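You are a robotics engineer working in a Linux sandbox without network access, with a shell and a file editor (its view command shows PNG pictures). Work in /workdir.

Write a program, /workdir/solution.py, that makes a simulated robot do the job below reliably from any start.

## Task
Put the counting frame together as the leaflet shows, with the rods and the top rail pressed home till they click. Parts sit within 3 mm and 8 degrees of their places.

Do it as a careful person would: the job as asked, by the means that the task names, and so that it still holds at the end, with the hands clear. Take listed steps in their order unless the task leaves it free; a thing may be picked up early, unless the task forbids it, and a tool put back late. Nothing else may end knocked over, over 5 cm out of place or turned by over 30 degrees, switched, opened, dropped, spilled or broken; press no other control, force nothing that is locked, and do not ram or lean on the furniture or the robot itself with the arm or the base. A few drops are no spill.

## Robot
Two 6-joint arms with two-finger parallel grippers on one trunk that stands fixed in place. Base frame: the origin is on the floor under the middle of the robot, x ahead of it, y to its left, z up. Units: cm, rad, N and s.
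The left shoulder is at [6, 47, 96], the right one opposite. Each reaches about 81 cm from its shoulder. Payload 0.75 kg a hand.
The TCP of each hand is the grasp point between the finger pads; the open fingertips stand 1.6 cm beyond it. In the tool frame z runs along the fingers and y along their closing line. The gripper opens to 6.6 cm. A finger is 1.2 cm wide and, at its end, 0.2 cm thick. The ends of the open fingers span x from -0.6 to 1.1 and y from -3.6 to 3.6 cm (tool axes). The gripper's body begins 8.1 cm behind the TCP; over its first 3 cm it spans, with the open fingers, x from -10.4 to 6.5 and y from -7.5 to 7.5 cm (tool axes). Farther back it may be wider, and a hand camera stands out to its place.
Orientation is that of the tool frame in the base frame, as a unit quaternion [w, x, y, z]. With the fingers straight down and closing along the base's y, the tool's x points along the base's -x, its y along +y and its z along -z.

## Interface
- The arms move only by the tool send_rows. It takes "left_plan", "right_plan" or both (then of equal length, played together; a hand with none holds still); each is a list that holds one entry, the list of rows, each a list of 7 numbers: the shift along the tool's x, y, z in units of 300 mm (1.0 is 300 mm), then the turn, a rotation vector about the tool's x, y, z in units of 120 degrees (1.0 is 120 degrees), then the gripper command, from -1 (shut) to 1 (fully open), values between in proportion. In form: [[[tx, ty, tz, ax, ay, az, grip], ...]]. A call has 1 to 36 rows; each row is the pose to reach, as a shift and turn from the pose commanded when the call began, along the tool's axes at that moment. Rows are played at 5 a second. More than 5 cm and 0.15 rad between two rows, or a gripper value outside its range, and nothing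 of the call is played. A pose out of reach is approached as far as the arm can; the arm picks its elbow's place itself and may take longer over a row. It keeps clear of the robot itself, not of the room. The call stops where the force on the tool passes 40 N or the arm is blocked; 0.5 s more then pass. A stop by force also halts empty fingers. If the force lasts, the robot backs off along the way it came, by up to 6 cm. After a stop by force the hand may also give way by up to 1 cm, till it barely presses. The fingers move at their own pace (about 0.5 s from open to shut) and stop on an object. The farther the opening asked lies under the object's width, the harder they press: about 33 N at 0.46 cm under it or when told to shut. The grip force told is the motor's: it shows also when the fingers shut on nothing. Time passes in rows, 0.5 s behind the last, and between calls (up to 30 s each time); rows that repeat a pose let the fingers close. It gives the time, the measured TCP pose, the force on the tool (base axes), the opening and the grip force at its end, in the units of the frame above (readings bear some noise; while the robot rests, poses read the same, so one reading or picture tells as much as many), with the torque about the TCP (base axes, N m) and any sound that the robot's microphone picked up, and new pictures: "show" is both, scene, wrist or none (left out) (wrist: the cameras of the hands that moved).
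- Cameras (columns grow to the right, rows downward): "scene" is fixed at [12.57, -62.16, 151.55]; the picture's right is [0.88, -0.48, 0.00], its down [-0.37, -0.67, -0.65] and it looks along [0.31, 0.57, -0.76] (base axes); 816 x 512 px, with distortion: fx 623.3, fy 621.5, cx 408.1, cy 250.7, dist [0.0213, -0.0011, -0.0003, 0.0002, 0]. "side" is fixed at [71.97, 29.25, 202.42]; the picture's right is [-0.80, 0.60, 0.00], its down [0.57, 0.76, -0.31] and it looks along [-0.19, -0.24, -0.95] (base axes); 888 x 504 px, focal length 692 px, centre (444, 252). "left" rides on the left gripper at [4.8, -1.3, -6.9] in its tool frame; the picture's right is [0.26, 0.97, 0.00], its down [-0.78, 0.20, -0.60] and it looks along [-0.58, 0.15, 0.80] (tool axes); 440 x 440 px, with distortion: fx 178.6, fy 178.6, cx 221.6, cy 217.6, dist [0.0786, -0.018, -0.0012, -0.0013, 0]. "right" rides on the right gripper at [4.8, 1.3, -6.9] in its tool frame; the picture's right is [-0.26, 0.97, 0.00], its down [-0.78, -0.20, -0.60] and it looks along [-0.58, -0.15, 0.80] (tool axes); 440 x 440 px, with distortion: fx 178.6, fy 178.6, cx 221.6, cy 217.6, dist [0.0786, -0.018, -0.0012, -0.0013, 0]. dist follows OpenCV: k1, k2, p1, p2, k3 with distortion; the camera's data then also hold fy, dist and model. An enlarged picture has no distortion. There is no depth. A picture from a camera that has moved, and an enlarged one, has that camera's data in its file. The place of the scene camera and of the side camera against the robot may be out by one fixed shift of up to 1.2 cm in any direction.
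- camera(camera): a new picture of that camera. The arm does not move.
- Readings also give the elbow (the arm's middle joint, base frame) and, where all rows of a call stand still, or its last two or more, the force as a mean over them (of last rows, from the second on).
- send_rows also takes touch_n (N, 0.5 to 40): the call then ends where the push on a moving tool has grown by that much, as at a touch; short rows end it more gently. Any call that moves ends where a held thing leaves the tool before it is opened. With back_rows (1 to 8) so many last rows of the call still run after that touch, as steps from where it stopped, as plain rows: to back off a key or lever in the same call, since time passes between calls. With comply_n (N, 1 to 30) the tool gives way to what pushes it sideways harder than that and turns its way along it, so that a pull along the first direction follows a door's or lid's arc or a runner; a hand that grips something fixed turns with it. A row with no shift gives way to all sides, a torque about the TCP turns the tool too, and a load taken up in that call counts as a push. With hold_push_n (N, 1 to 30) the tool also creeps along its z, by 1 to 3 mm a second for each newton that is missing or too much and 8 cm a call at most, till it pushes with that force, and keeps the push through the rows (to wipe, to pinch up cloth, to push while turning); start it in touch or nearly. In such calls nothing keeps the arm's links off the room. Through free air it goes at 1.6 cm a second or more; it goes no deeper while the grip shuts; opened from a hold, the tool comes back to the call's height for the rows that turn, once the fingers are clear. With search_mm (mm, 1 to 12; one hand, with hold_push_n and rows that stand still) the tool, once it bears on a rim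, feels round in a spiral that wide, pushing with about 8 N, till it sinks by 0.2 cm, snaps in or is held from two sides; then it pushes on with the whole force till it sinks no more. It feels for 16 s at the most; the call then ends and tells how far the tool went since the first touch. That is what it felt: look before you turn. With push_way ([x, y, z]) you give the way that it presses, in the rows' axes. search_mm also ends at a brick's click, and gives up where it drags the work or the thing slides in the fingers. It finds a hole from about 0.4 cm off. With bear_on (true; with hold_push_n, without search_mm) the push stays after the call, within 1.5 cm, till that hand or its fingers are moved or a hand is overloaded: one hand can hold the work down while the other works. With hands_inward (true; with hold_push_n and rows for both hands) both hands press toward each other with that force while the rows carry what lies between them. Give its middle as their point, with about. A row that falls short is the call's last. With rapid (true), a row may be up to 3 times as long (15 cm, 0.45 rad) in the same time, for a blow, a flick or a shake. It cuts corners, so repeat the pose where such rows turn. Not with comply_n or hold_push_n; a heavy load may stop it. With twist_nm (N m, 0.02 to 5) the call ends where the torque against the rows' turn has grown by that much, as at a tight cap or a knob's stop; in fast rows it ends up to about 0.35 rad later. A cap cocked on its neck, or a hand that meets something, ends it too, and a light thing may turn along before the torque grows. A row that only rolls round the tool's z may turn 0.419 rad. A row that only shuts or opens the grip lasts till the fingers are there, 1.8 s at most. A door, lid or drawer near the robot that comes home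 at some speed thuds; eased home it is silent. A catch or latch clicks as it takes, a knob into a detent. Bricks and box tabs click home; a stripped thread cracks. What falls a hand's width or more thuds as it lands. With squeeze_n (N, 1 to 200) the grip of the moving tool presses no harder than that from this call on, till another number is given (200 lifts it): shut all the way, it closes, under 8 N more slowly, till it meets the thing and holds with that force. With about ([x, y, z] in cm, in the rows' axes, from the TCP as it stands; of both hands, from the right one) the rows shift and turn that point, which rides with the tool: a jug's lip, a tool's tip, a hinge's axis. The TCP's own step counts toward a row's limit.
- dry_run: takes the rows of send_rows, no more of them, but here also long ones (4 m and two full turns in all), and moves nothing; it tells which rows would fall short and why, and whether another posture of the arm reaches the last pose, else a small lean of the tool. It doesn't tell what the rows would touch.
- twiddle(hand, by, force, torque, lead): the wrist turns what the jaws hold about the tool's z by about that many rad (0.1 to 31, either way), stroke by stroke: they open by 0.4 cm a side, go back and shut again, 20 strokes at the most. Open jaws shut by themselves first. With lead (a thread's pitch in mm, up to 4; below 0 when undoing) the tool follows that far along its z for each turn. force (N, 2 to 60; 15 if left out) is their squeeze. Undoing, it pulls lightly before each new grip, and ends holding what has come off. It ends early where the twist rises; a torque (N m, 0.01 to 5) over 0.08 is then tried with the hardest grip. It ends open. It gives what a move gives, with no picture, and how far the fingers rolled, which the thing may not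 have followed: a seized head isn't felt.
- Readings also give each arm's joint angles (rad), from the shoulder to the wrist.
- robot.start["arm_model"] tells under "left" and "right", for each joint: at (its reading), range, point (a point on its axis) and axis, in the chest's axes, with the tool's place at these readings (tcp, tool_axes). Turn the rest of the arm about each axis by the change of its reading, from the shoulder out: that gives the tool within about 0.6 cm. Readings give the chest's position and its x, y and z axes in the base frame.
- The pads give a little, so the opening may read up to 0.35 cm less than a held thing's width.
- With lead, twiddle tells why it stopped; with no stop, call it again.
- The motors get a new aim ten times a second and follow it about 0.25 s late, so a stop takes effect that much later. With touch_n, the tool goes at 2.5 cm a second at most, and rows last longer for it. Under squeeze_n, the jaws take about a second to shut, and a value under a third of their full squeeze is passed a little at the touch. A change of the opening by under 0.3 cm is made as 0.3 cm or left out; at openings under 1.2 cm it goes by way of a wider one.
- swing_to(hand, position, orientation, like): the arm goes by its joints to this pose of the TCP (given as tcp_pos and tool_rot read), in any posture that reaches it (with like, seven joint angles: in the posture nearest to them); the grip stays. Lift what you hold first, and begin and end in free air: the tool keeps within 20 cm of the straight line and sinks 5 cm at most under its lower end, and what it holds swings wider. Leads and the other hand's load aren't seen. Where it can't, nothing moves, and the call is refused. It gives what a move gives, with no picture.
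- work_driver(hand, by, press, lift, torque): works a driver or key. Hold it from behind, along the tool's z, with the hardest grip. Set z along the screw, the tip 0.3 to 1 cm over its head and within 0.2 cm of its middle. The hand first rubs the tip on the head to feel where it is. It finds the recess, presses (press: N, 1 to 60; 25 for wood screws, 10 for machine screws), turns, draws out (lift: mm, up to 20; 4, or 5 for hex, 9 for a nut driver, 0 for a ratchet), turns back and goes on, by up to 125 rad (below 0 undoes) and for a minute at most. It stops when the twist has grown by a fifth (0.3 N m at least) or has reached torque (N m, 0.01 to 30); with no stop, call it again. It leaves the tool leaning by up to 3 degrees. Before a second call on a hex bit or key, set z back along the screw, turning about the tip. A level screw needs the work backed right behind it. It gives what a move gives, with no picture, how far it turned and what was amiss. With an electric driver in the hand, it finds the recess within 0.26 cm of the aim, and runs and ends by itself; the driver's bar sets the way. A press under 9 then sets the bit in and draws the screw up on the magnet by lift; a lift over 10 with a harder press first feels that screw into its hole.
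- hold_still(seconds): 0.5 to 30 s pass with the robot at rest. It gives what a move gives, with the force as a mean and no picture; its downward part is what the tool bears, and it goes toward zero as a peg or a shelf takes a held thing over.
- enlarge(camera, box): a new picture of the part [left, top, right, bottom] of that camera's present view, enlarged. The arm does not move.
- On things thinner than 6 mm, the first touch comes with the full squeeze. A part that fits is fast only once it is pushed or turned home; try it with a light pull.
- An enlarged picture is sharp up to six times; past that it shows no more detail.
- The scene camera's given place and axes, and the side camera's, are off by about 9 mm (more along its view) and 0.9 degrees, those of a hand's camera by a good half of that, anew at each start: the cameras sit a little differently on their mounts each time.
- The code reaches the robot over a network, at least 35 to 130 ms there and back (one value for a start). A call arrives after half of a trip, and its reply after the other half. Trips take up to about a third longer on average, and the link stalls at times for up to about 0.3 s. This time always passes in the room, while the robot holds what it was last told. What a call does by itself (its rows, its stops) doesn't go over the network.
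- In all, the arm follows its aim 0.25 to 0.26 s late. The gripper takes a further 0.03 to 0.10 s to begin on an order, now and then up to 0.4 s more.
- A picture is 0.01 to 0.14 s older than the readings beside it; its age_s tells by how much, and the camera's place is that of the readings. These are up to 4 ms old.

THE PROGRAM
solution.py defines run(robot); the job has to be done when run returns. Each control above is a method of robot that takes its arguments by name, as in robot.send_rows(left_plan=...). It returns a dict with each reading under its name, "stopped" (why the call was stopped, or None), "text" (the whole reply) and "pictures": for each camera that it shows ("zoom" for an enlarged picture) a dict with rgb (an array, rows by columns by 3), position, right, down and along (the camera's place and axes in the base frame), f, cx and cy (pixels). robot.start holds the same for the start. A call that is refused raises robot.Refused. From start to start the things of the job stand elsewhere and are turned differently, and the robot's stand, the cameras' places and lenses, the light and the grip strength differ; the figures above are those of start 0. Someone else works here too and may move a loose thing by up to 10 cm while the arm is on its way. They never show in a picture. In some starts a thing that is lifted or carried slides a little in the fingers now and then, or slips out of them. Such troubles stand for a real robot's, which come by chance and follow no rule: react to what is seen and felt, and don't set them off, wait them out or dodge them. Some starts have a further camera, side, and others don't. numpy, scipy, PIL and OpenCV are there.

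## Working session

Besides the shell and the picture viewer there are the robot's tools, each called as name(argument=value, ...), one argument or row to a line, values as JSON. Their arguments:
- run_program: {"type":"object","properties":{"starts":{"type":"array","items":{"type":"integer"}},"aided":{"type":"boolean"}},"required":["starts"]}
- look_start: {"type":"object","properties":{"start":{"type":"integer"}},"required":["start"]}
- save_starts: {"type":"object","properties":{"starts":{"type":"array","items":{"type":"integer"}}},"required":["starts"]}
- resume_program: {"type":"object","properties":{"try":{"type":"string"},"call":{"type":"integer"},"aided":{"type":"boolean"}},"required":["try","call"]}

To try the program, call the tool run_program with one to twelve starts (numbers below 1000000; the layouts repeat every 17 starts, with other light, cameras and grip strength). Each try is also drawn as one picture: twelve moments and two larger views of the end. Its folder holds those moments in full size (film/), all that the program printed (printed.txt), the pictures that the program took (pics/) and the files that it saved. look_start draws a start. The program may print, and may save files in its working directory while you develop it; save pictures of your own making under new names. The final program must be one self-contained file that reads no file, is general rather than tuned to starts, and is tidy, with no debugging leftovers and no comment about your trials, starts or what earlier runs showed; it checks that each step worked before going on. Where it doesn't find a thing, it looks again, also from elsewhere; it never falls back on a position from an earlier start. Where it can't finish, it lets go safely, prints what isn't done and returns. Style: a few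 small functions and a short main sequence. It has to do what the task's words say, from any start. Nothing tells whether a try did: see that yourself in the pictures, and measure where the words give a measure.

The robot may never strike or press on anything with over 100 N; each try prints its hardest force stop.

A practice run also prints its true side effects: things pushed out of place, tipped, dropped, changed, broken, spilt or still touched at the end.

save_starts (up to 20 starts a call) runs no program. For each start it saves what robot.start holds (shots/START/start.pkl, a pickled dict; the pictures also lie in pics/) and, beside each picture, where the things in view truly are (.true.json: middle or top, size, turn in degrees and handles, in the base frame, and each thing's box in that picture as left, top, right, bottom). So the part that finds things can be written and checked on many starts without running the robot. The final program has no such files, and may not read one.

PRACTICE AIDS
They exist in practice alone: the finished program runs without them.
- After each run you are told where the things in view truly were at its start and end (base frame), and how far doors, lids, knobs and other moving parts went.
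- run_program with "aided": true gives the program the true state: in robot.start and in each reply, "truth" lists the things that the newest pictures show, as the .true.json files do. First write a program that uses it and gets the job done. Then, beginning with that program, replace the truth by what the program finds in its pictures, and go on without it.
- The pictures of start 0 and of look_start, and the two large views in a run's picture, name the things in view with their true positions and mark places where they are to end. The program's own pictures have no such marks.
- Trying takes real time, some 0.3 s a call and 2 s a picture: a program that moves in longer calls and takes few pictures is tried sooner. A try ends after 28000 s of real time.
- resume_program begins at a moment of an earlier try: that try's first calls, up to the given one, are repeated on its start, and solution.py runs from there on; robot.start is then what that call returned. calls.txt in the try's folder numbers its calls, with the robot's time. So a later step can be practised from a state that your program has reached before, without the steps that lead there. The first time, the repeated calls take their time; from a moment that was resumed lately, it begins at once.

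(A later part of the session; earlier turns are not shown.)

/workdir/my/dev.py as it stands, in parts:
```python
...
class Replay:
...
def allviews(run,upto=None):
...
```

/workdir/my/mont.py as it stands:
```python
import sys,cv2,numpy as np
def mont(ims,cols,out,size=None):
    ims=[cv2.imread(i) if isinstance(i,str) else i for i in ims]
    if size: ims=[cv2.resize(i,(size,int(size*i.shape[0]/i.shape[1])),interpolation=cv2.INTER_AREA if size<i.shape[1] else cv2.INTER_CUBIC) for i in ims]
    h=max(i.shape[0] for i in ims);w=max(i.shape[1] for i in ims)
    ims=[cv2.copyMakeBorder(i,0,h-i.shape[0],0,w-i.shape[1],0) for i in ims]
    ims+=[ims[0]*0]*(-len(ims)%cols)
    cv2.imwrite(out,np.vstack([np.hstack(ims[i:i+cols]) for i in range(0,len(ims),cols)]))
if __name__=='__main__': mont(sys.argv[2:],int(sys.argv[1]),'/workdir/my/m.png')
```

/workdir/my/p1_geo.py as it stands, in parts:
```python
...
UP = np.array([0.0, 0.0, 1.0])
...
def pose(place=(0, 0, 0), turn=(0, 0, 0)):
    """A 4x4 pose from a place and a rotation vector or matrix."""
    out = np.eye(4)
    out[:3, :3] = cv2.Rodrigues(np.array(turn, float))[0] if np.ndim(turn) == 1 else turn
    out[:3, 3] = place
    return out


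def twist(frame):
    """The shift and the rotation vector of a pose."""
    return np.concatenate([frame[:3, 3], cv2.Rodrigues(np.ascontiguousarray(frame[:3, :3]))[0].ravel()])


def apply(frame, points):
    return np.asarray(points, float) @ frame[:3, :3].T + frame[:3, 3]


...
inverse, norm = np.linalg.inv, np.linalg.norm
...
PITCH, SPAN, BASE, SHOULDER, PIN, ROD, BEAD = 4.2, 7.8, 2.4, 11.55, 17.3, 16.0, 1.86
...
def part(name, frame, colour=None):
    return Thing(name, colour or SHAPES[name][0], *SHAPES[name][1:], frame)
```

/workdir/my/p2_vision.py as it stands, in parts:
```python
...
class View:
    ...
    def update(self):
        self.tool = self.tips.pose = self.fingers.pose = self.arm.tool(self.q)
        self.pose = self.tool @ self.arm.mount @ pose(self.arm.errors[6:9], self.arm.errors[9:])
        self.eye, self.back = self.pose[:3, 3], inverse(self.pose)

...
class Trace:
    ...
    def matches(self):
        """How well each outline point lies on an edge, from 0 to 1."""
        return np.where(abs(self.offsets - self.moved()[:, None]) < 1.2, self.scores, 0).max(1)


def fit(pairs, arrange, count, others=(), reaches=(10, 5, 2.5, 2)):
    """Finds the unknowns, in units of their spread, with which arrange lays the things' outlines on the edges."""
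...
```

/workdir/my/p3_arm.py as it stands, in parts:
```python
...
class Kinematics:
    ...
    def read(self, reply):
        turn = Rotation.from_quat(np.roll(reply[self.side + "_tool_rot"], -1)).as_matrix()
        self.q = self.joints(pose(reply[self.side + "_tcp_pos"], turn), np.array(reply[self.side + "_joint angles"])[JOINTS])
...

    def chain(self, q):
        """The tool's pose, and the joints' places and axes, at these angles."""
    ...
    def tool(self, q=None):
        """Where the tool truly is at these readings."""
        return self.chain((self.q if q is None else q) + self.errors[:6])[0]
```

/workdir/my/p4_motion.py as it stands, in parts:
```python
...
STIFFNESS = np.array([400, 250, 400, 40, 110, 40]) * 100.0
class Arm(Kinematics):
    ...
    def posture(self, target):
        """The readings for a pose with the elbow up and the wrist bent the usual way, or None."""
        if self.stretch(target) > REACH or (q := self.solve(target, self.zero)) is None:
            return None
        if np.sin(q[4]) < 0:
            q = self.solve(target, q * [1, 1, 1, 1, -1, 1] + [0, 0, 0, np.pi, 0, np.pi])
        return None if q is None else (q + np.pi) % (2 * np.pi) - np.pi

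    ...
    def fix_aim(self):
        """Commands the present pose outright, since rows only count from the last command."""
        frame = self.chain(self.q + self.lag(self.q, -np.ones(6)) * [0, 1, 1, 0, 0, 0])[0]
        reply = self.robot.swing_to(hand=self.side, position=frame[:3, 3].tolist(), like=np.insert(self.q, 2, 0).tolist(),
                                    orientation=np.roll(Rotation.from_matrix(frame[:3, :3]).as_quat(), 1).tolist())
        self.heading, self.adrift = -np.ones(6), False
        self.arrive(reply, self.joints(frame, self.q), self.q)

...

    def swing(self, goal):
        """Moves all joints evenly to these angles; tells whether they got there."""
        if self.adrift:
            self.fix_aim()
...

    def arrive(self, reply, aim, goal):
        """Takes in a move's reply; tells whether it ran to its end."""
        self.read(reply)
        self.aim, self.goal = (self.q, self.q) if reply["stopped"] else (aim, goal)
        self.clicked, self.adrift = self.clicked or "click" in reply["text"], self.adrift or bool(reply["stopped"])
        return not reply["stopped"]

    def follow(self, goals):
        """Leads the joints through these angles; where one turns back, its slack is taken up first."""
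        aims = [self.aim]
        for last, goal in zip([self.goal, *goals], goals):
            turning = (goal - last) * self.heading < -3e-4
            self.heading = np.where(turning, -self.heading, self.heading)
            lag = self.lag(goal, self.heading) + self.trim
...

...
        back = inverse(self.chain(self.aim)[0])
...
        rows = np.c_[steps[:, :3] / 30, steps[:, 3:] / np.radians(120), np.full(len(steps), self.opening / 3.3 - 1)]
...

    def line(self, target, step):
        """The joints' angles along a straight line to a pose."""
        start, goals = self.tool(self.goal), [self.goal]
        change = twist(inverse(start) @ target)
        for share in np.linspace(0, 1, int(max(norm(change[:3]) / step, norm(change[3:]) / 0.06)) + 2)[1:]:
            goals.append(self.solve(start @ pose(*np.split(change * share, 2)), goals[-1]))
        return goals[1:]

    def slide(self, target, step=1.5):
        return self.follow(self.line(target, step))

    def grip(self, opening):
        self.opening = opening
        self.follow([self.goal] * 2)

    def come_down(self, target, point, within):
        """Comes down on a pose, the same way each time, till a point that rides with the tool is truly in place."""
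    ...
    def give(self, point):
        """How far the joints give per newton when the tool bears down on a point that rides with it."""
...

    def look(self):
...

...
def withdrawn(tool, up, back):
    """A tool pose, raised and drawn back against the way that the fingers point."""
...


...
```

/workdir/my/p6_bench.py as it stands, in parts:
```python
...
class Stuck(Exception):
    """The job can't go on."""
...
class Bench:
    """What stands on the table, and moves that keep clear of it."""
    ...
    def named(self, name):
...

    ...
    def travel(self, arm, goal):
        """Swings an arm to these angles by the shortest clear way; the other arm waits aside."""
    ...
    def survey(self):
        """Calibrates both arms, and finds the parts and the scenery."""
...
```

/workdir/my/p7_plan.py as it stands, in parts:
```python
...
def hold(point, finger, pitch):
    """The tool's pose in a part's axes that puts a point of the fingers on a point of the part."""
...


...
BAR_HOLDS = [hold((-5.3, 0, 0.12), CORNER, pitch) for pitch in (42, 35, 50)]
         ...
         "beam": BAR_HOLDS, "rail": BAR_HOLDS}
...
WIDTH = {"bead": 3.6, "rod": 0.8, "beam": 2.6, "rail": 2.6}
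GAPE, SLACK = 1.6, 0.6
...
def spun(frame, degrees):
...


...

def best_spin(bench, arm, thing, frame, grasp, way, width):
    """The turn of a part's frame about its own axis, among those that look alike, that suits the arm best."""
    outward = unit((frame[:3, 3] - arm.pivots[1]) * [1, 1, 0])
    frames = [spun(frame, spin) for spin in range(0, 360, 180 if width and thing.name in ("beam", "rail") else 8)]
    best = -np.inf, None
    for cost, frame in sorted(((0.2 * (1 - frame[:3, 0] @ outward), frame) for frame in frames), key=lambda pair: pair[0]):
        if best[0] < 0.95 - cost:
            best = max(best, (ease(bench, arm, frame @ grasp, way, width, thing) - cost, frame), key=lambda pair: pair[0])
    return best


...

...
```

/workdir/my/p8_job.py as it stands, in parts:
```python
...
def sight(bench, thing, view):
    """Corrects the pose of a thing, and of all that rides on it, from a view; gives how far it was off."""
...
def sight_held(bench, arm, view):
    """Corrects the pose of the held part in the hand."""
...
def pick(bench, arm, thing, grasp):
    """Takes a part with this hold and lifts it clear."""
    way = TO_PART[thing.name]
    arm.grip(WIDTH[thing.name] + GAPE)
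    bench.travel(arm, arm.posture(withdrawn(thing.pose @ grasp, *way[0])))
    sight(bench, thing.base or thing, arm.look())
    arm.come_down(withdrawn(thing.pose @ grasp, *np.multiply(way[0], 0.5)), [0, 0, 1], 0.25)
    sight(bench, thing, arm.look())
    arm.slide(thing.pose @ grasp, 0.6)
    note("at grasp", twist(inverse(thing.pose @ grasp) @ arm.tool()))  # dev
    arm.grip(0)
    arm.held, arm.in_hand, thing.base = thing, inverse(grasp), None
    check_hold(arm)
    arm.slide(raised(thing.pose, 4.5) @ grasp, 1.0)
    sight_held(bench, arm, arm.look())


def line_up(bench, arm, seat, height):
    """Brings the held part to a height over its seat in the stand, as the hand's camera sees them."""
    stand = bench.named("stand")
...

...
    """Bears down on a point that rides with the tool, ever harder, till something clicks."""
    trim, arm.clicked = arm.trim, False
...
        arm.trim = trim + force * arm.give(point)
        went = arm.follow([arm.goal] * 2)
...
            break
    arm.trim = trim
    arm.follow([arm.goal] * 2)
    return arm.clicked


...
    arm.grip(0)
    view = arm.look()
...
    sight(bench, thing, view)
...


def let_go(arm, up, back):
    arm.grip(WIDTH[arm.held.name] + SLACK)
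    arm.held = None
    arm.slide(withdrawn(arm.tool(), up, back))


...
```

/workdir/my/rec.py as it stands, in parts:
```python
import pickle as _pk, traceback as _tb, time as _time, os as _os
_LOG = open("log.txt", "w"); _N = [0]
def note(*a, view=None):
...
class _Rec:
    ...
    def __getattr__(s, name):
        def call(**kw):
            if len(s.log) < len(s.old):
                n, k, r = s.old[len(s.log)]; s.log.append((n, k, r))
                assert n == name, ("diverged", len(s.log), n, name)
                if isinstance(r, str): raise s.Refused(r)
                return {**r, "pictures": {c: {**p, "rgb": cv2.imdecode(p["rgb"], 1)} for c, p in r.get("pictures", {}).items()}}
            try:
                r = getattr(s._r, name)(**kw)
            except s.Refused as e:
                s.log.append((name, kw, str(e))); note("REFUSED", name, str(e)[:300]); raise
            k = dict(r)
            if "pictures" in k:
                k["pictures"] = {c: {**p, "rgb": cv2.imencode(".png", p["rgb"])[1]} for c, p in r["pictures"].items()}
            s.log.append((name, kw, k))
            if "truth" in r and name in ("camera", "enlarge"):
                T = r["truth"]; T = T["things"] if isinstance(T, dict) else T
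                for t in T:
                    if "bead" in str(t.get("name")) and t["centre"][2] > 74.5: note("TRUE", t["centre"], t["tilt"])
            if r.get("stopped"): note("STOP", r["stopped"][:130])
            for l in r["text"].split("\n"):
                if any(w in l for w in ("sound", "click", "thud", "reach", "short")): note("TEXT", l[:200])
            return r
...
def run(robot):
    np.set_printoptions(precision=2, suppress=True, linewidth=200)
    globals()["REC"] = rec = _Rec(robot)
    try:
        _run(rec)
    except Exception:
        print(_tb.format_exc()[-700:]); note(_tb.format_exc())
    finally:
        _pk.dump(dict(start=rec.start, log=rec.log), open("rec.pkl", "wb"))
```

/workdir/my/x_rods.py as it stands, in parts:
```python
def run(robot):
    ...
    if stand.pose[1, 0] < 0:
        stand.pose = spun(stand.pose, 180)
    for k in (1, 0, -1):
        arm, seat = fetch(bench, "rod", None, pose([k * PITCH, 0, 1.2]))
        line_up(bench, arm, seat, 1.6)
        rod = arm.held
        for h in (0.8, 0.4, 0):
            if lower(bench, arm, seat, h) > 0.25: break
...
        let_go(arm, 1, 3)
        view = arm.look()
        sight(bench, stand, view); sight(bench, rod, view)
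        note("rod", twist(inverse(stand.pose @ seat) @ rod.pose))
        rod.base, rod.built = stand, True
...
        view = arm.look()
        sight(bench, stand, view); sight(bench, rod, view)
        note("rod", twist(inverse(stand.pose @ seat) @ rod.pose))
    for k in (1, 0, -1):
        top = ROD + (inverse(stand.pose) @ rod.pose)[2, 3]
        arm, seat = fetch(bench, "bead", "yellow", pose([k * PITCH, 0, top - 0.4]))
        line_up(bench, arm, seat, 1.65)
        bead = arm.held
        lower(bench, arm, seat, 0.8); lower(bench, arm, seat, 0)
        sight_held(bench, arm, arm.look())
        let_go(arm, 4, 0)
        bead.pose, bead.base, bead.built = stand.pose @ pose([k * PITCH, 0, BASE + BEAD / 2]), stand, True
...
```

```bash
cd /workdir/my
python - <<'E'
s=open('p4_motion.py').read()
a=s.index('    def swing(self');b=s.index('    def arrive(self')
s=s[:a]+'''    def row_count(self, one, other):
        """How many rows it takes from some angles to others."""
        step = twist(inverse(self.chain(one)[0]) @ self.chain(other)[0])
        return max(norm(step[:3]) / 4.4, norm(step[3:]) / 0.135, abs(other - one).max() / 0.25)

    def swing(self, goal):
        """Moves all joints evenly to these angles; tells whether they got there."""
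        if self.adrift:
            self.fix_aim()
        way, self.trim = np.linspace(self.goal, goal, 11), 0.0
        return self.follow(np.linspace(self.goal, goal, int(12 * max(map(self.row_count, way, way[1:]))) + 2)[1:])

'''+s[b:]
a=s.index('            aims += [last + lag] *');b=s.index('    def line(self')
s=s[:a]+'''            for aim in [last + lag] * int(turning[1:3].any()) + [goal + lag]:
                aims += list(np.linspace(aims[-1], aim, int(self.row_count(aims[-1], aim)) + 2)[1:])
        return all(self.send(aims[k:k + 36], goals[-1]) for k in range(1, len(aims), 36))

    def send(self, aims, goal):
        back = inverse(self.chain(self.aim)[0])
        steps = np.array([twist(back @ self.chain(aim)[0]) for aim in aims])
        rows = np.c_[steps[:, :3] / 30, steps[:, 3:] / np.radians(120), np.full(len(steps), self.opening / 3.3 - 1)]
        return self.arrive(self.robot.send_rows(**{self.side + "_plan": [rows.tolist()]}), aims[-1], goal)

'''+s[b:]
open('p4_motion.py','w').write(s)
s=open('p3_arm.py').read()
s=s.replace('''        self.width = reply[self.side + "_grip_width"]''','''        self.width, self.force = reply[self.side + "_grip_width"], np.array(reply[self.side + "_wrist_force"])''')
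open('p3_arm.py','w').write(s)
s=open('p7_plan.py').read()
s=s.replace("CORNER, PAD = (0.83, 0, 1.6), (0.3, 0, 0.6)","CORNER, PAD, RIDGE = (0.83, 0, 1.6), (0.3, 0, 0.6), (1.26, 0, 0.3)")
s=s.replace('''WIDTH = {''','''PRESSES = {"rod": (ROD, RIDGE, (70, 64)), "rail": (1.8, CORNER, (40, 50, 30))}
WIDTH = {''')
s=s.replace("def best_spin(bench, arm, thing, frame, grasp, way, width):","def best_spin(bench, arm, thing, frame, grasp, way, width):").replace('8 if thing.name in ("bead", "rod") else 180','180 if width and thing.name in ("beam", "rail") else 8')
s+='''

def plan_press(bench, thing):
    """The arm and the tool's pose with which the shut fingers bear on top of a part."""
    height, finger, pitches = PRESSES[thing.name]
    options = []
    for (rank, pitch), arm in product(enumerate(pitches), bench.arms):
        grasp = hold(UP * height, finger, pitch)
        score, frame = best_spin(bench, arm, thing, thing.pose, grasp, [(3, 0), (0, 0)], 0)
        options.append((score - 0.1 * rank - 0.2 * (arm is not bench.active), arm, frame, grasp))
    score, arm, frame, grasp = max(options, key=lambda option: option[0])
    note("plan press", score, arm.side, frame[:2, 0])  # dev
    if score < -0.2:
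        raise Stuck("the %s's top is out of reach" % thing.name)
    return arm, inverse(thing.pose) @ frame @ grasp
'''
open('p7_plan.py','w').write(s)
s=open('p8_job.py').read()
a=s.index('def press(');b=s.index('def let_go')
s=s[:a]+'''def press(arm, point):
    """Bears down on a point that rides with the tool, ever harder, till something clicks."""
    trim, arm.clicked = arm.trim, False
    for force in range(4, 48, 4):
        arm.trim = trim + force * arm.give(point)
        went = arm.follow([arm.goal] * 2)
        miss = apply(arm.tool(), point) - apply(arm.tool(arm.goal), point)
        note("press", force, miss, twist(arm.tool() @ inverse(arm.tool(arm.goal)))[3:] * 100, arm.force)  # dev
        if arm.clicked or not went or norm(arm.force) > 34 or norm(miss) > 1.2:
            break
    arm.trim = trim
    arm.follow([arm.goal] * 2)
    return arm.clicked


def press_home(bench, thing):
    """Presses a part down with the shut fingers; tells whether it clicked."""
    arm, grasp = plan_press(bench, thing)
    finger = PRESSES[thing.name][1]
    bench.travel(arm, arm.posture(withdrawn(thing.pose @ grasp, 3, 0)))
    arm.grip(0)
    view = arm.look()
    sight(bench, thing.base, view)
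    sight(bench, thing, view)
    arm.come_down(withdrawn(thing.pose @ grasp, 0.4, 0), finger, 0.12)
    arm.slide(withdrawn(thing.pose @ grasp, -0.1, 0), 0.3)
    sight(bench, thing, arm.look())  # dev
    clicked = press(arm, finger)
    arm.slide(withdrawn(thing.pose @ grasp, 3, 0))
    return clicked


'''+s[b:]
open('p8_job.py','w').write(s)
s=open('x_rods.py').read()
s=s.replace('''        sight_held(bench, arm, arm.look())
        press(arm, arm.in_hand[:3, 3])
        sight_held(bench, arm, arm.look())
        rod.pose = arm.tool() @ arm.in_hand
''','''        rod.pose = stand.pose @ seat
''').replace('''        rod.base, rod.built = stand, True
''','''        rod.base, rod.built = stand, True
        press_home(bench, rod)
        view = arm.look()
        sight(bench, stand, view); sight(bench, rod, view)
        note("rod", twist(inverse(stand.pose @ seat) @ rod.pose))
''')
open('x_rods.py','w').write(s)
s=open('rec.py').read()
s=s.replace('''t.get("middle", [0, 0, 0])[2] > 74.5: note("TRUE", t["middle"])''','''t["centre"][2] > 74.5: note("TRUE", t["centre"], t["tilt"])''')
open('rec.py','w').write(s)
E
python build.py x_rods.py rec.py
```

```text
(no output)
```

run_program(
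  starts=[10],
  aided=true,
)

```text
start 10: the program ran to its end; ended at 198 s after 128 calls; force stops 0; side effects: soroban rod0 is still touched; picture: runs/013_start10/film.png
truly, at the start (base frame, cm): counting frame stand middle [48.5, -15.8, 81.6], turned -92.0 degrees; yellow counting bead middle [50.3, 14.3, 73.9], turned -46.0 degrees; yellow counting bead middle [29.9, -29.9, 73.9], turned 133.0 degrees; yellow counting bead middle [49.9, -1.8, 73.9], turned 11.0 degrees; yellow counting bead middle [42.5, 15.4, 73.9], turned -131.0 degrees; red counting bead middle [56.4, 9.7, 73.9], turned 174.0 degrees; yellow counting bead middle [39.9, -39.2, 73.9], turned 38.0 degrees; yellow counting bead middle [35.7, 8.0, 73.9], turned -158.0 degrees; yellow counting bead middle [28.2, -2.3, 73.9], turned 178.0 degrees; green counting bead middle [50.4, -46.2, 73.9], turned -16.0 degrees; red counting bead middle [39.6, -32.7, 73.9], turned -4.0 degrees; yellow counting bead middle [49.0, 7.9, 73.9], turned 104.0 degrees; yellow counting bead middle [35.8, 0.0, 73.9], turned 107.0 degrees; yellow counting bead middle [42.9, -47.1, 73.9], turned -97.0 degrees; yellow counting bead middle [31.5, -45.7, 73.9], turned 59.0 degrees; red counting bead middle [43.0, 0.9, 73.9], turned -12.0 degrees
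truly, at the end (base frame, cm): counting frame stand middle [48.5, -15.8, 81.6], turned -92.0 degrees; yellow counting bead middle [50.3, 14.3, 73.9], turned -46.0 degrees; yellow counting bead middle [29.9, -29.9, 73.9], turned 133.0 degrees; yellow counting bead middle [49.9, -1.8, 73.9], turned 11.0 degrees; yellow counting bead middle [42.5, 15.4, 73.9], turned -131.0 degrees; red counting bead middle [56.4, 9.7, 73.9], turned 174.0 degrees; yellow counting bead middle [39.9, -39.2, 73.9], turned 38.0 degrees; yellow counting bead middle [35.7, 8.0, 73.9], turned -158.0 degrees; yellow counting bead middle [28.2, -2.3, 73.9], turned 178.0 degrees; green counting bead middle [50.4, -46.2, 73.9], turned -16.0 degrees; red counting bead middle [39.6, -32.7, 73.9], turned -4.0 degrees; yellow counting bead middle [49.0, 7.9, 73.9], turned 104.0 degrees; yellow counting bead middle [35.8, 0.0, 73.9], turned 107.0 degrees; yellow counting bead middle [42.9, -47.1, 73.9], turned -97.0 degrees; yellow counting bead middle [31.5, -45.7, 73.9], turned 59.0 degrees; red counting bead middle [43.0, 0.9, 73.9], turned -12.0 degrees
Traceback (most recent call last):
  File "solution.py", line 1139, in run
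    _run(rec)
    ~~~~^^^^^
  File "solution.py", line 1066, in run
    line_up(bench, arm, seat, 1.6)
    ~~~~~~~^^^^^^^^^^^^^^^^^^^^^^^
  File "solution.py", line 996, in line_up
    sight(bench, stand, view)
    ~~~~~^^^^^^^^^^^^^^^^^^^^
  File "solution.py", line 948, in sight
    raise Missed("the %s isn't where it was" % thing.name)
<run_path>.Missed: the stand isn't where it was
```

```bash
cd /workdir; grep -v come_down runs/013_start10*/log.txt | awk '!(/TRUE/ && $0==p){print} {p=$0}'
```

```text
[32] plan rod 0.98
[35] sight holder 0.32 [-0.03 -0.03 -0.05] v1
[37] sight rod 0.58 [0.05 0.07 0.03] v2
[38] at grasp [-0.23 -0.14 -0.02  0.01 -0.   -0.01]
[41] held rod 0.54 [ 0.16 -0.01 -0.12 -0.    0.02  0.01] 0.65 v3
[41] world [ 49.52 -38.43  78.13]
[45] held rod 0.63 [ 0.02 -0.01 -0.   -0.   -0.    0.  ] 0.65 v4
[45] world [ 48.69 -11.21  78.04]
[45] sight stand 0.52 [ 0.    0.01 -0.12] v5
[47] held rod 0.65 [ 0.01  0.   -0.    0.   -0.    0.  ] 0.65 v6
[47] world [ 48.81 -11.31  76.01]
[47] sight stand 0.53 [-0.02 -0.06  0.03] v7
[49] lowered 0.8 [-0.02 -0.06 -0.12  0.   -0.    0.  ] [1.5, 2.3, 4.8]
[50] lowered 0.4 [-0.03 -0.06 -0.14  0.   -0.    0.  ] [1.6, 1.8, 4.5]
[51] lowered 0 [ 0.02 -0.07  0.05 -0.   -0.    0.  ] [-1.5, -0.3, 6.4]
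[54] sight stand 0.45 [ 0.    0.   -0.01] v8
[54] sight rod 0.58 [ 0.2   0.05 -0.02] v9
[54] rod [ 0.21 -0.01 -0.01  0.    0.01 -0.  ]
[54] plan press 1.0 right [0.84 0.54]
[58] sight stand 0.54 [ 0.04  0.21 -0.08] v10
[58] sight rod 0.35 [-0.1  -0.13 -0.1 ] v11
[61] sight rod 0.46 [ 0.03  0.05 -0.06] v12
[62] press 4 [-0.09  0.06  0.14] [ 0.03 -0.55  0.53] [-0.9 -1.4  9.3]
[63] press 8 [-0.08  0.05  0.14] [ 0.22 -0.38  0.18] [ 0.2 -1.2 11.5]
[64] press 12 [-0.07  0.03  0.13] [ 0.29 -0.19  0.05] [-0.1 -0.7 16.1]
[65] press 16 [-0.12  0.07  0.12] [ 0.37 -0.05 -0.15] [ 1.9  0.1 20.2]
[66] press 20 [-0.08  0.03  0.03] [ 0.55  0.3  -0.21] [ 1.1  0.6 20.9]
[67] press 24 [-0.09 -0.05  0.02] [ 0.13  0.18 -0.27] [ 3.3  0.7 28.4]
[68] press 28 [-0.11 -0.03  0.03] [ 0.73  0.53 -0.5 ] [ 1.2  0.7 28.6]
[69] press 32 [-0.1  -0.07  0.02] [ 0.73  0.53 -0.5 ] [ 1.4  0.5 32.7]
[70] press 36 [-0.12 -0.03  0.03] [ 0.95  0.89 -0.29] [ 6.4  5.3 37.7]
[73] sight stand 0.55 [-0.05  0.04 -0.02] v13
[73] sight rod 0.37 [-0.03 -0.06 -0.06] v14
[73] rod [ 0.07 -0.12 -0.23 -0.   -0.   -0.  ]
[73] plan rod 0.98
[77] sight holder 0.36 [ 0.15 -0.14 -0.09] v15
[79] sight rod 0.65 [-0.02  0.    0.22] v16
[80] at grasp [-0.24 -0.02 -0.04  0.01 -0.    0.  ]
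[83] held rod 0.6 [ 0.07 -0.02 -0.   -0.01  0.03  0.01] 0.65 v17
[83] world [ 49.84 -34.39  78.07]
[87] held rod 0.55 [-0.01 -0.    0.01  0.    0.   -0.  ] 0.65 v18
[87] world [ 48.71 -15.18  78.13]
[87] sight stand 0.42 [-0.04 -0.06  0.05] v19
[89] held rod 0.58 [ 0.03  0.01 -0.01 -0.   -0.   -0.  ] 0.65 v20
[89] world [ 48.6  -15.32  75.94]
[89] sight stand 0.37 [ 0.02 -0.01  0.15] v21
[92] lowered 0.8 [ 0.1   0.03  0.27  0.   -0.01  0.  ] [0.7, 1.6, 5.4]
[95] sight stand 0.45 [-0.   -0.1  -0.01] v22
[95] sight rod 0.61 [ 0.27 -0.14 -0.16] v23
[95] rod [ 0.25 -0.11 -0.15 -0.    0.01 -0.01]
[95] plan press 1.0 right [0.68 0.73]
[99] sight stand 0.58 [-0.02  0.33 -0.15] v24
[99] sight rod 0.44 [-0.06 -0.1  -0.01] v25
[102] sight rod 0.52 [ 0.11 -0.06 -0.04] v26
[103] press 4 [0.02 0.01 0.13] [ 0.3  -0.33  0.  ] [-0.5  0.5  9.9]
[104] press 8 [0.02 0.01 0.12] [ 0.39 -0.41  0.32] [-1.1  0.8 11.6]
[105] press 12 [ 0.07 -0.1   0.01] [ 0.26 -0.08 -0.52] [-1.3 -0.4 17.1]
[106] press 16 [ 0.07 -0.11  0.01] [ 0.05 -0.   -0.58] [-2.1 -1.5 18.6]
[107] press 20 [-0.   -0.12  0.01] [-0.16  0.13  0.37] [-1.8  1.6 20.7]
[108] press 24 [ 0.01 -0.14  0.02] [-0.1  -0.01  0.33] [ 1.9  1.3 27.2]
[109] press 28 [-0.   -0.14  0.01] [-0.19  0.07  0.01] [-1.   1.4 30.4]
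[110] press 32 [ 0.03 -0.16  0.01] [-0.23  0.05 -0.24] [-2.8  0.1 32.1]
[111] press 36 [ 0.03 -0.15  0.01] [-0.53 -0.26 -0.08] [ 1.8  2.3 34.8]
[114] sight stand 0.54 [ 0.19  0.1  -0.  ] v27
[114] sight rod 0.45 [-0.13 -0.14 -0.07] v28
[114] rod [ 0.09 -0.37 -0.27 -0.   -0.01 -0.01]
[114] plan rod 0.51
[118] sight holder 0.37 [ 0.18 -0.25 -0.06] v29
[120] sight rod 0.5 [-0.15  0.07  0.04] v30
[121] at grasp [-0.19 -0.02  0.01 -0.   -0.    0.  ]
[124] held rod 0.54 [-0.03  0.   -0.   -0.01  0.03  0.01] 0.62 v31
[124] world [ 49.71 -30.08  78.05]
[128] held rod 0.54 [-0.1  -0.02  0.02 -0.    0.01 -0.  ] 0.62 v32
[128] world [ 48.66 -19.24  78.09]
[128] sight stand 0.17 [-0.11 -0.11  0.16] v33
[128] Traceback (most recent call last):
  File "solution.py", line 1139, in run
    _run(rec)
    ~~~~^^^^^
  File "solution.py", line 1066, in run
    line_up(bench, arm, seat, 1.6)
    ~~~~~~~^^^^^^^^^^^^^^^^^^^^^^^
  File "solution.py", line 996, in line_up
    sight(bench, stand, view)
    ~~~~~^^^^^^^^^^^^^^^^^^^^
  File "solution.py", line 948, in sight
    raise Missed("the %s isn't where it was" % thing.name)
<run_path>.Missed: the stand isn't where it was
```

```bash
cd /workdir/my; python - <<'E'
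from dev import *
R=Replay('013_start10')
keys=set()
for i,(n,k,r) in enumerate(R.log):
    new=set(r)-keys;keys|=new
    if new and i>3: print(i+1,{a:r[a] for a in new})
print(R.log[65][2]['text'][-400:]);print(R.log[104][2]['text'][-300:])
E
V=../runs/013_start10/v; python mont.py 2 $V/012.jpg $V/024.jpg $V/028.jpg $V/033.jpg
```

```text
5 {'taken': ''}
33 {'right_mean force': [3.52, 2.82, -1.27], 'left_mean force': [2.54, -0.92, 0.26]}
66 {'heard': 'snap'}
e: [1.1, 0.6, 20.9]
right_wrist_torque: [0.12, -0.22, -0.16]
right_grip_width: 0.0
right_grip_force: 25.9
right_joint angles: [0.75, 0.428, 0.0, 2.004, -2.691, 0.553, 2.887]
right_elbow: [19.1, -34.8, 120.81]
right joints allow a turn about the tool's z of: [0.175, -5.934]
chest position: [-0.02, -0.0, 96.01]
chest axes: [[1.0, 0.0, 0.0003], [0.0, 1.0, -0.0001], [-0.0003, 0.0001, 1.0]]
heard: snap
23.1
right_joint angles: [0.525, 0.375, 0.0, 2.101, 2.726, 0.599, -2.824]
right_elbow: [20.3, -38.69, 121.72]
right joints allow a turn about the tool's z of: [5.76, -0.175]
chest position: [-0.02, 0.01, 96.01]
chest axes: [[1.0, 0.0, 0.0003], [0.0, 1.0, -0.0001], [-0.0003, 0.0001, 1.0]]
heard: snap
```

View /workdir/my/m.png

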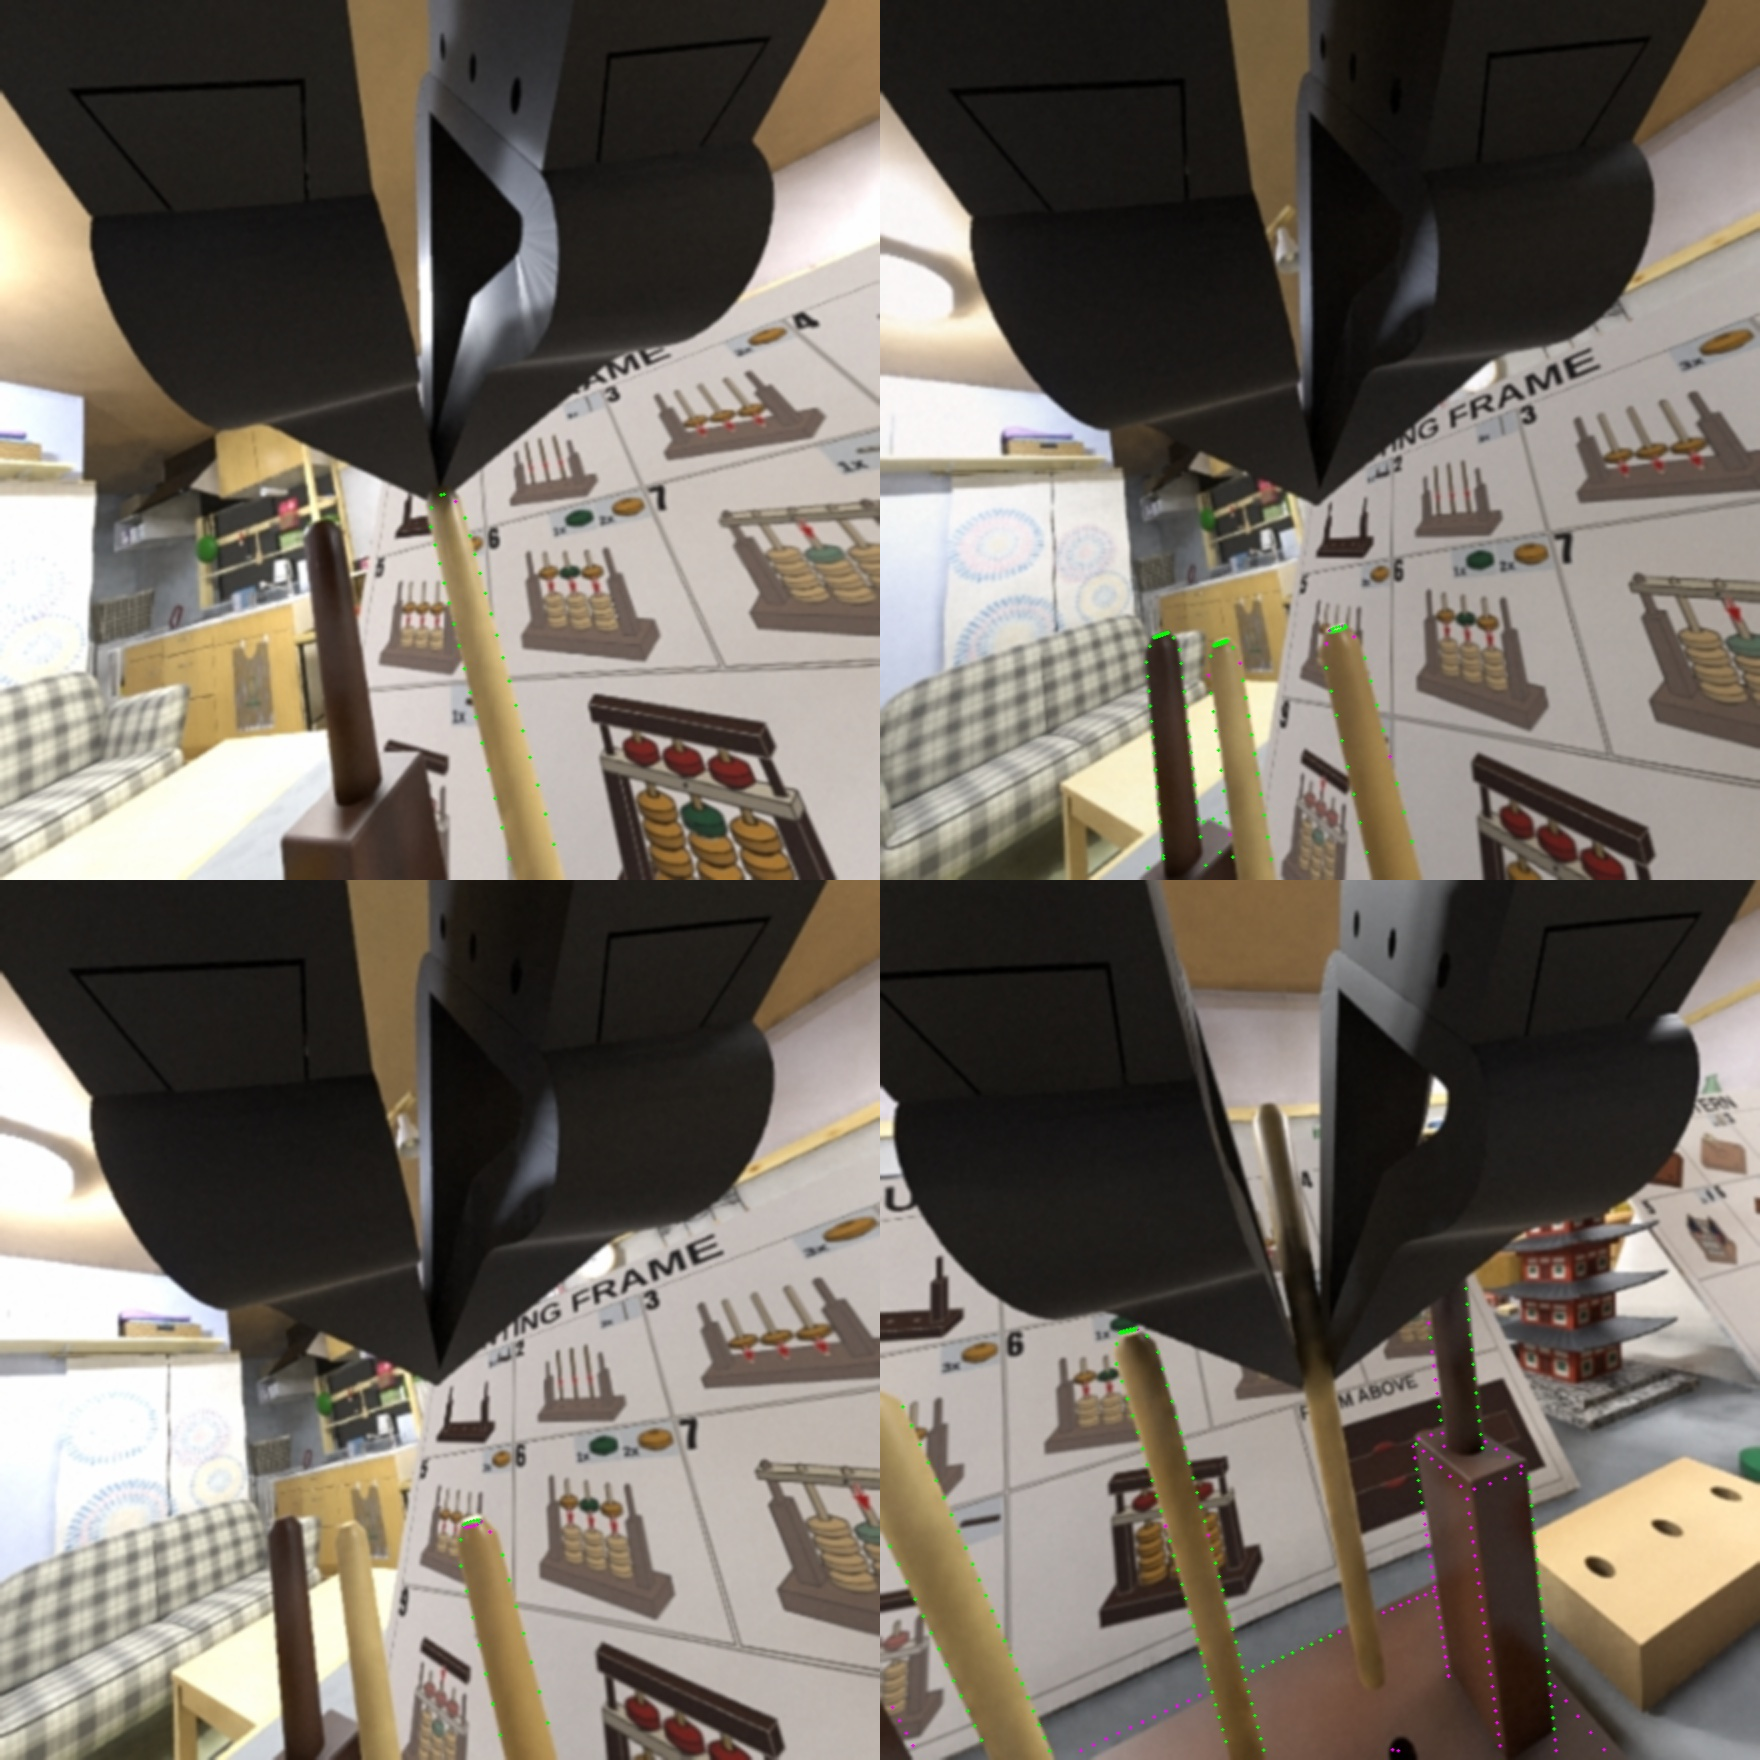

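```bash
cd /workdir/my
python - <<'E'
s=open('rec.py').read()
s=s.replace('("sound", "click", "thud", "reach", "short")','("heard", "reach", "short")')
s=s.replace('''        _pk.dump(dict(start=rec.start, log=rec.log), open("rec.pkl", "wb"))''','''        _pk.dump(dict(start=rec.start, log=rec.log, cal=_CAL), open("rec.pkl", "wb"))''')
s=s.replace('''_LOG = open("log.txt", "w"); _N = [0]''','''_LOG = open("log.txt", "w"); _N = [0]; _CAL = {}
_survey = Bench.survey
def _s(b):
    _survey(b); _CAL.update(err={a.side: a.errors for a in b.arms}, white={a.side: a.white for a in b.arms}, table=b.table, things=[(t.name, t.colour, t.pose) for t in b.things])
    note("survey", len(b.things), b.table, b.named("stand").place)
Bench.survey = _s''')
open('rec.py','w').write(s)
s=open('dev.py').read()
s+='''def note(*a,**k): pass
def calibrated(run):
    R,arms,V=allviews(run);C=pickle.load(open(R.dir+'/rec.pkl','rb')).get('cal')
    if not C:
        f=f'/tmp/cal_{run}.pkl'
        if not os.path.exists(f):
            b=Bench(Replay(run));b.survey();pickle.dump(dict(err={a.side:a.errors for a in b.arms},white={a.side:a.white for a in b.arms},table=b.table,things=[(t.name,t.colour,t.pose) for t in b.things]),open(f,'wb'))
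        C=pickle.load(open(f,'rb'))
    for s,a in arms.items(): a.errors,a.white=C['err'][s],C['white'][s]
    for v in V: v.update()
    return R,arms,{v.i+1:v for v in V},C['table'],[part(a,c,b) for a,b,c in C['things']]
'''
open('dev.py','w').write(s)
E
cat > t_rodz.py <<'E'
from dev import *
print([(i+1,r.get('heard')) for i,(n,k,r) in enumerate(Replay('012_start10').log) if not isinstance(r,str) and r.get('heard')])
R,arms,V,tz,T=calibrated('013_start10')
st=T[0]
if st.pose[1,0]<0: st.pose=spun(st.pose,180)
P0=st.pose
for i,ks in((73,[1]),(87,[1]),(89,[1]),(114,[1,0]),(128,[1,0])):
    v=V[i];rods=[part('rod',np.eye(4)) for k in ks]
    def arr(u):
        st.pose=P0@pose(u[:3]*[.3,.3,.2],UP*u[3]*.02)
        for j,(r,k) in enumerate(zip(rods,ks)): r.pose=st.pose@pose([k*PITCH,0,1.1+.3*u[4+j]])
    U={}
    def arr2(u): U['u']=u;arr(u)
    tr=fit([(v,t) for t in [st]+rods],arr2,4+len(ks),[st]+rods,(16,8,4,2,2))
    print(i,st.place-P0[:3,3],'yaw',U['u'][3]*.02,'rod z',1.1+.3*U['u'][4:],[round(t.matches().mean(),2) for t in tr])
E
python t_rodz.py
```

```text
[]
73 [ 0.104  0.084 -0.178] yaw 0.0013891380323011449 rod z [0.962] [np.float64(0.68), np.float64(0.47)]
87 [-0.026 -0.011 -0.102] yaw -0.002733361148156544 rod z [1.069] [np.float64(0.48), np.float64(0.77)]
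89 [-0.009 -0.014 -0.093] yaw -0.002686925748174184 rod z [1.099] [np.float64(0.46), np.float64(0.74)]
114 [ 0.165  0.133 -0.114] yaw 0.00826510380107862 rod z [1.016 0.897] [np.float64(0.65), np.float64(0.54), np.float64(0.57)]
128 [-0.041  0.019 -0.082] yaw 7.039003717420068e-05 rod z [0.988 0.914] [np.float64(0.44), np.float64(0.66), np.float64(0.57)]
```

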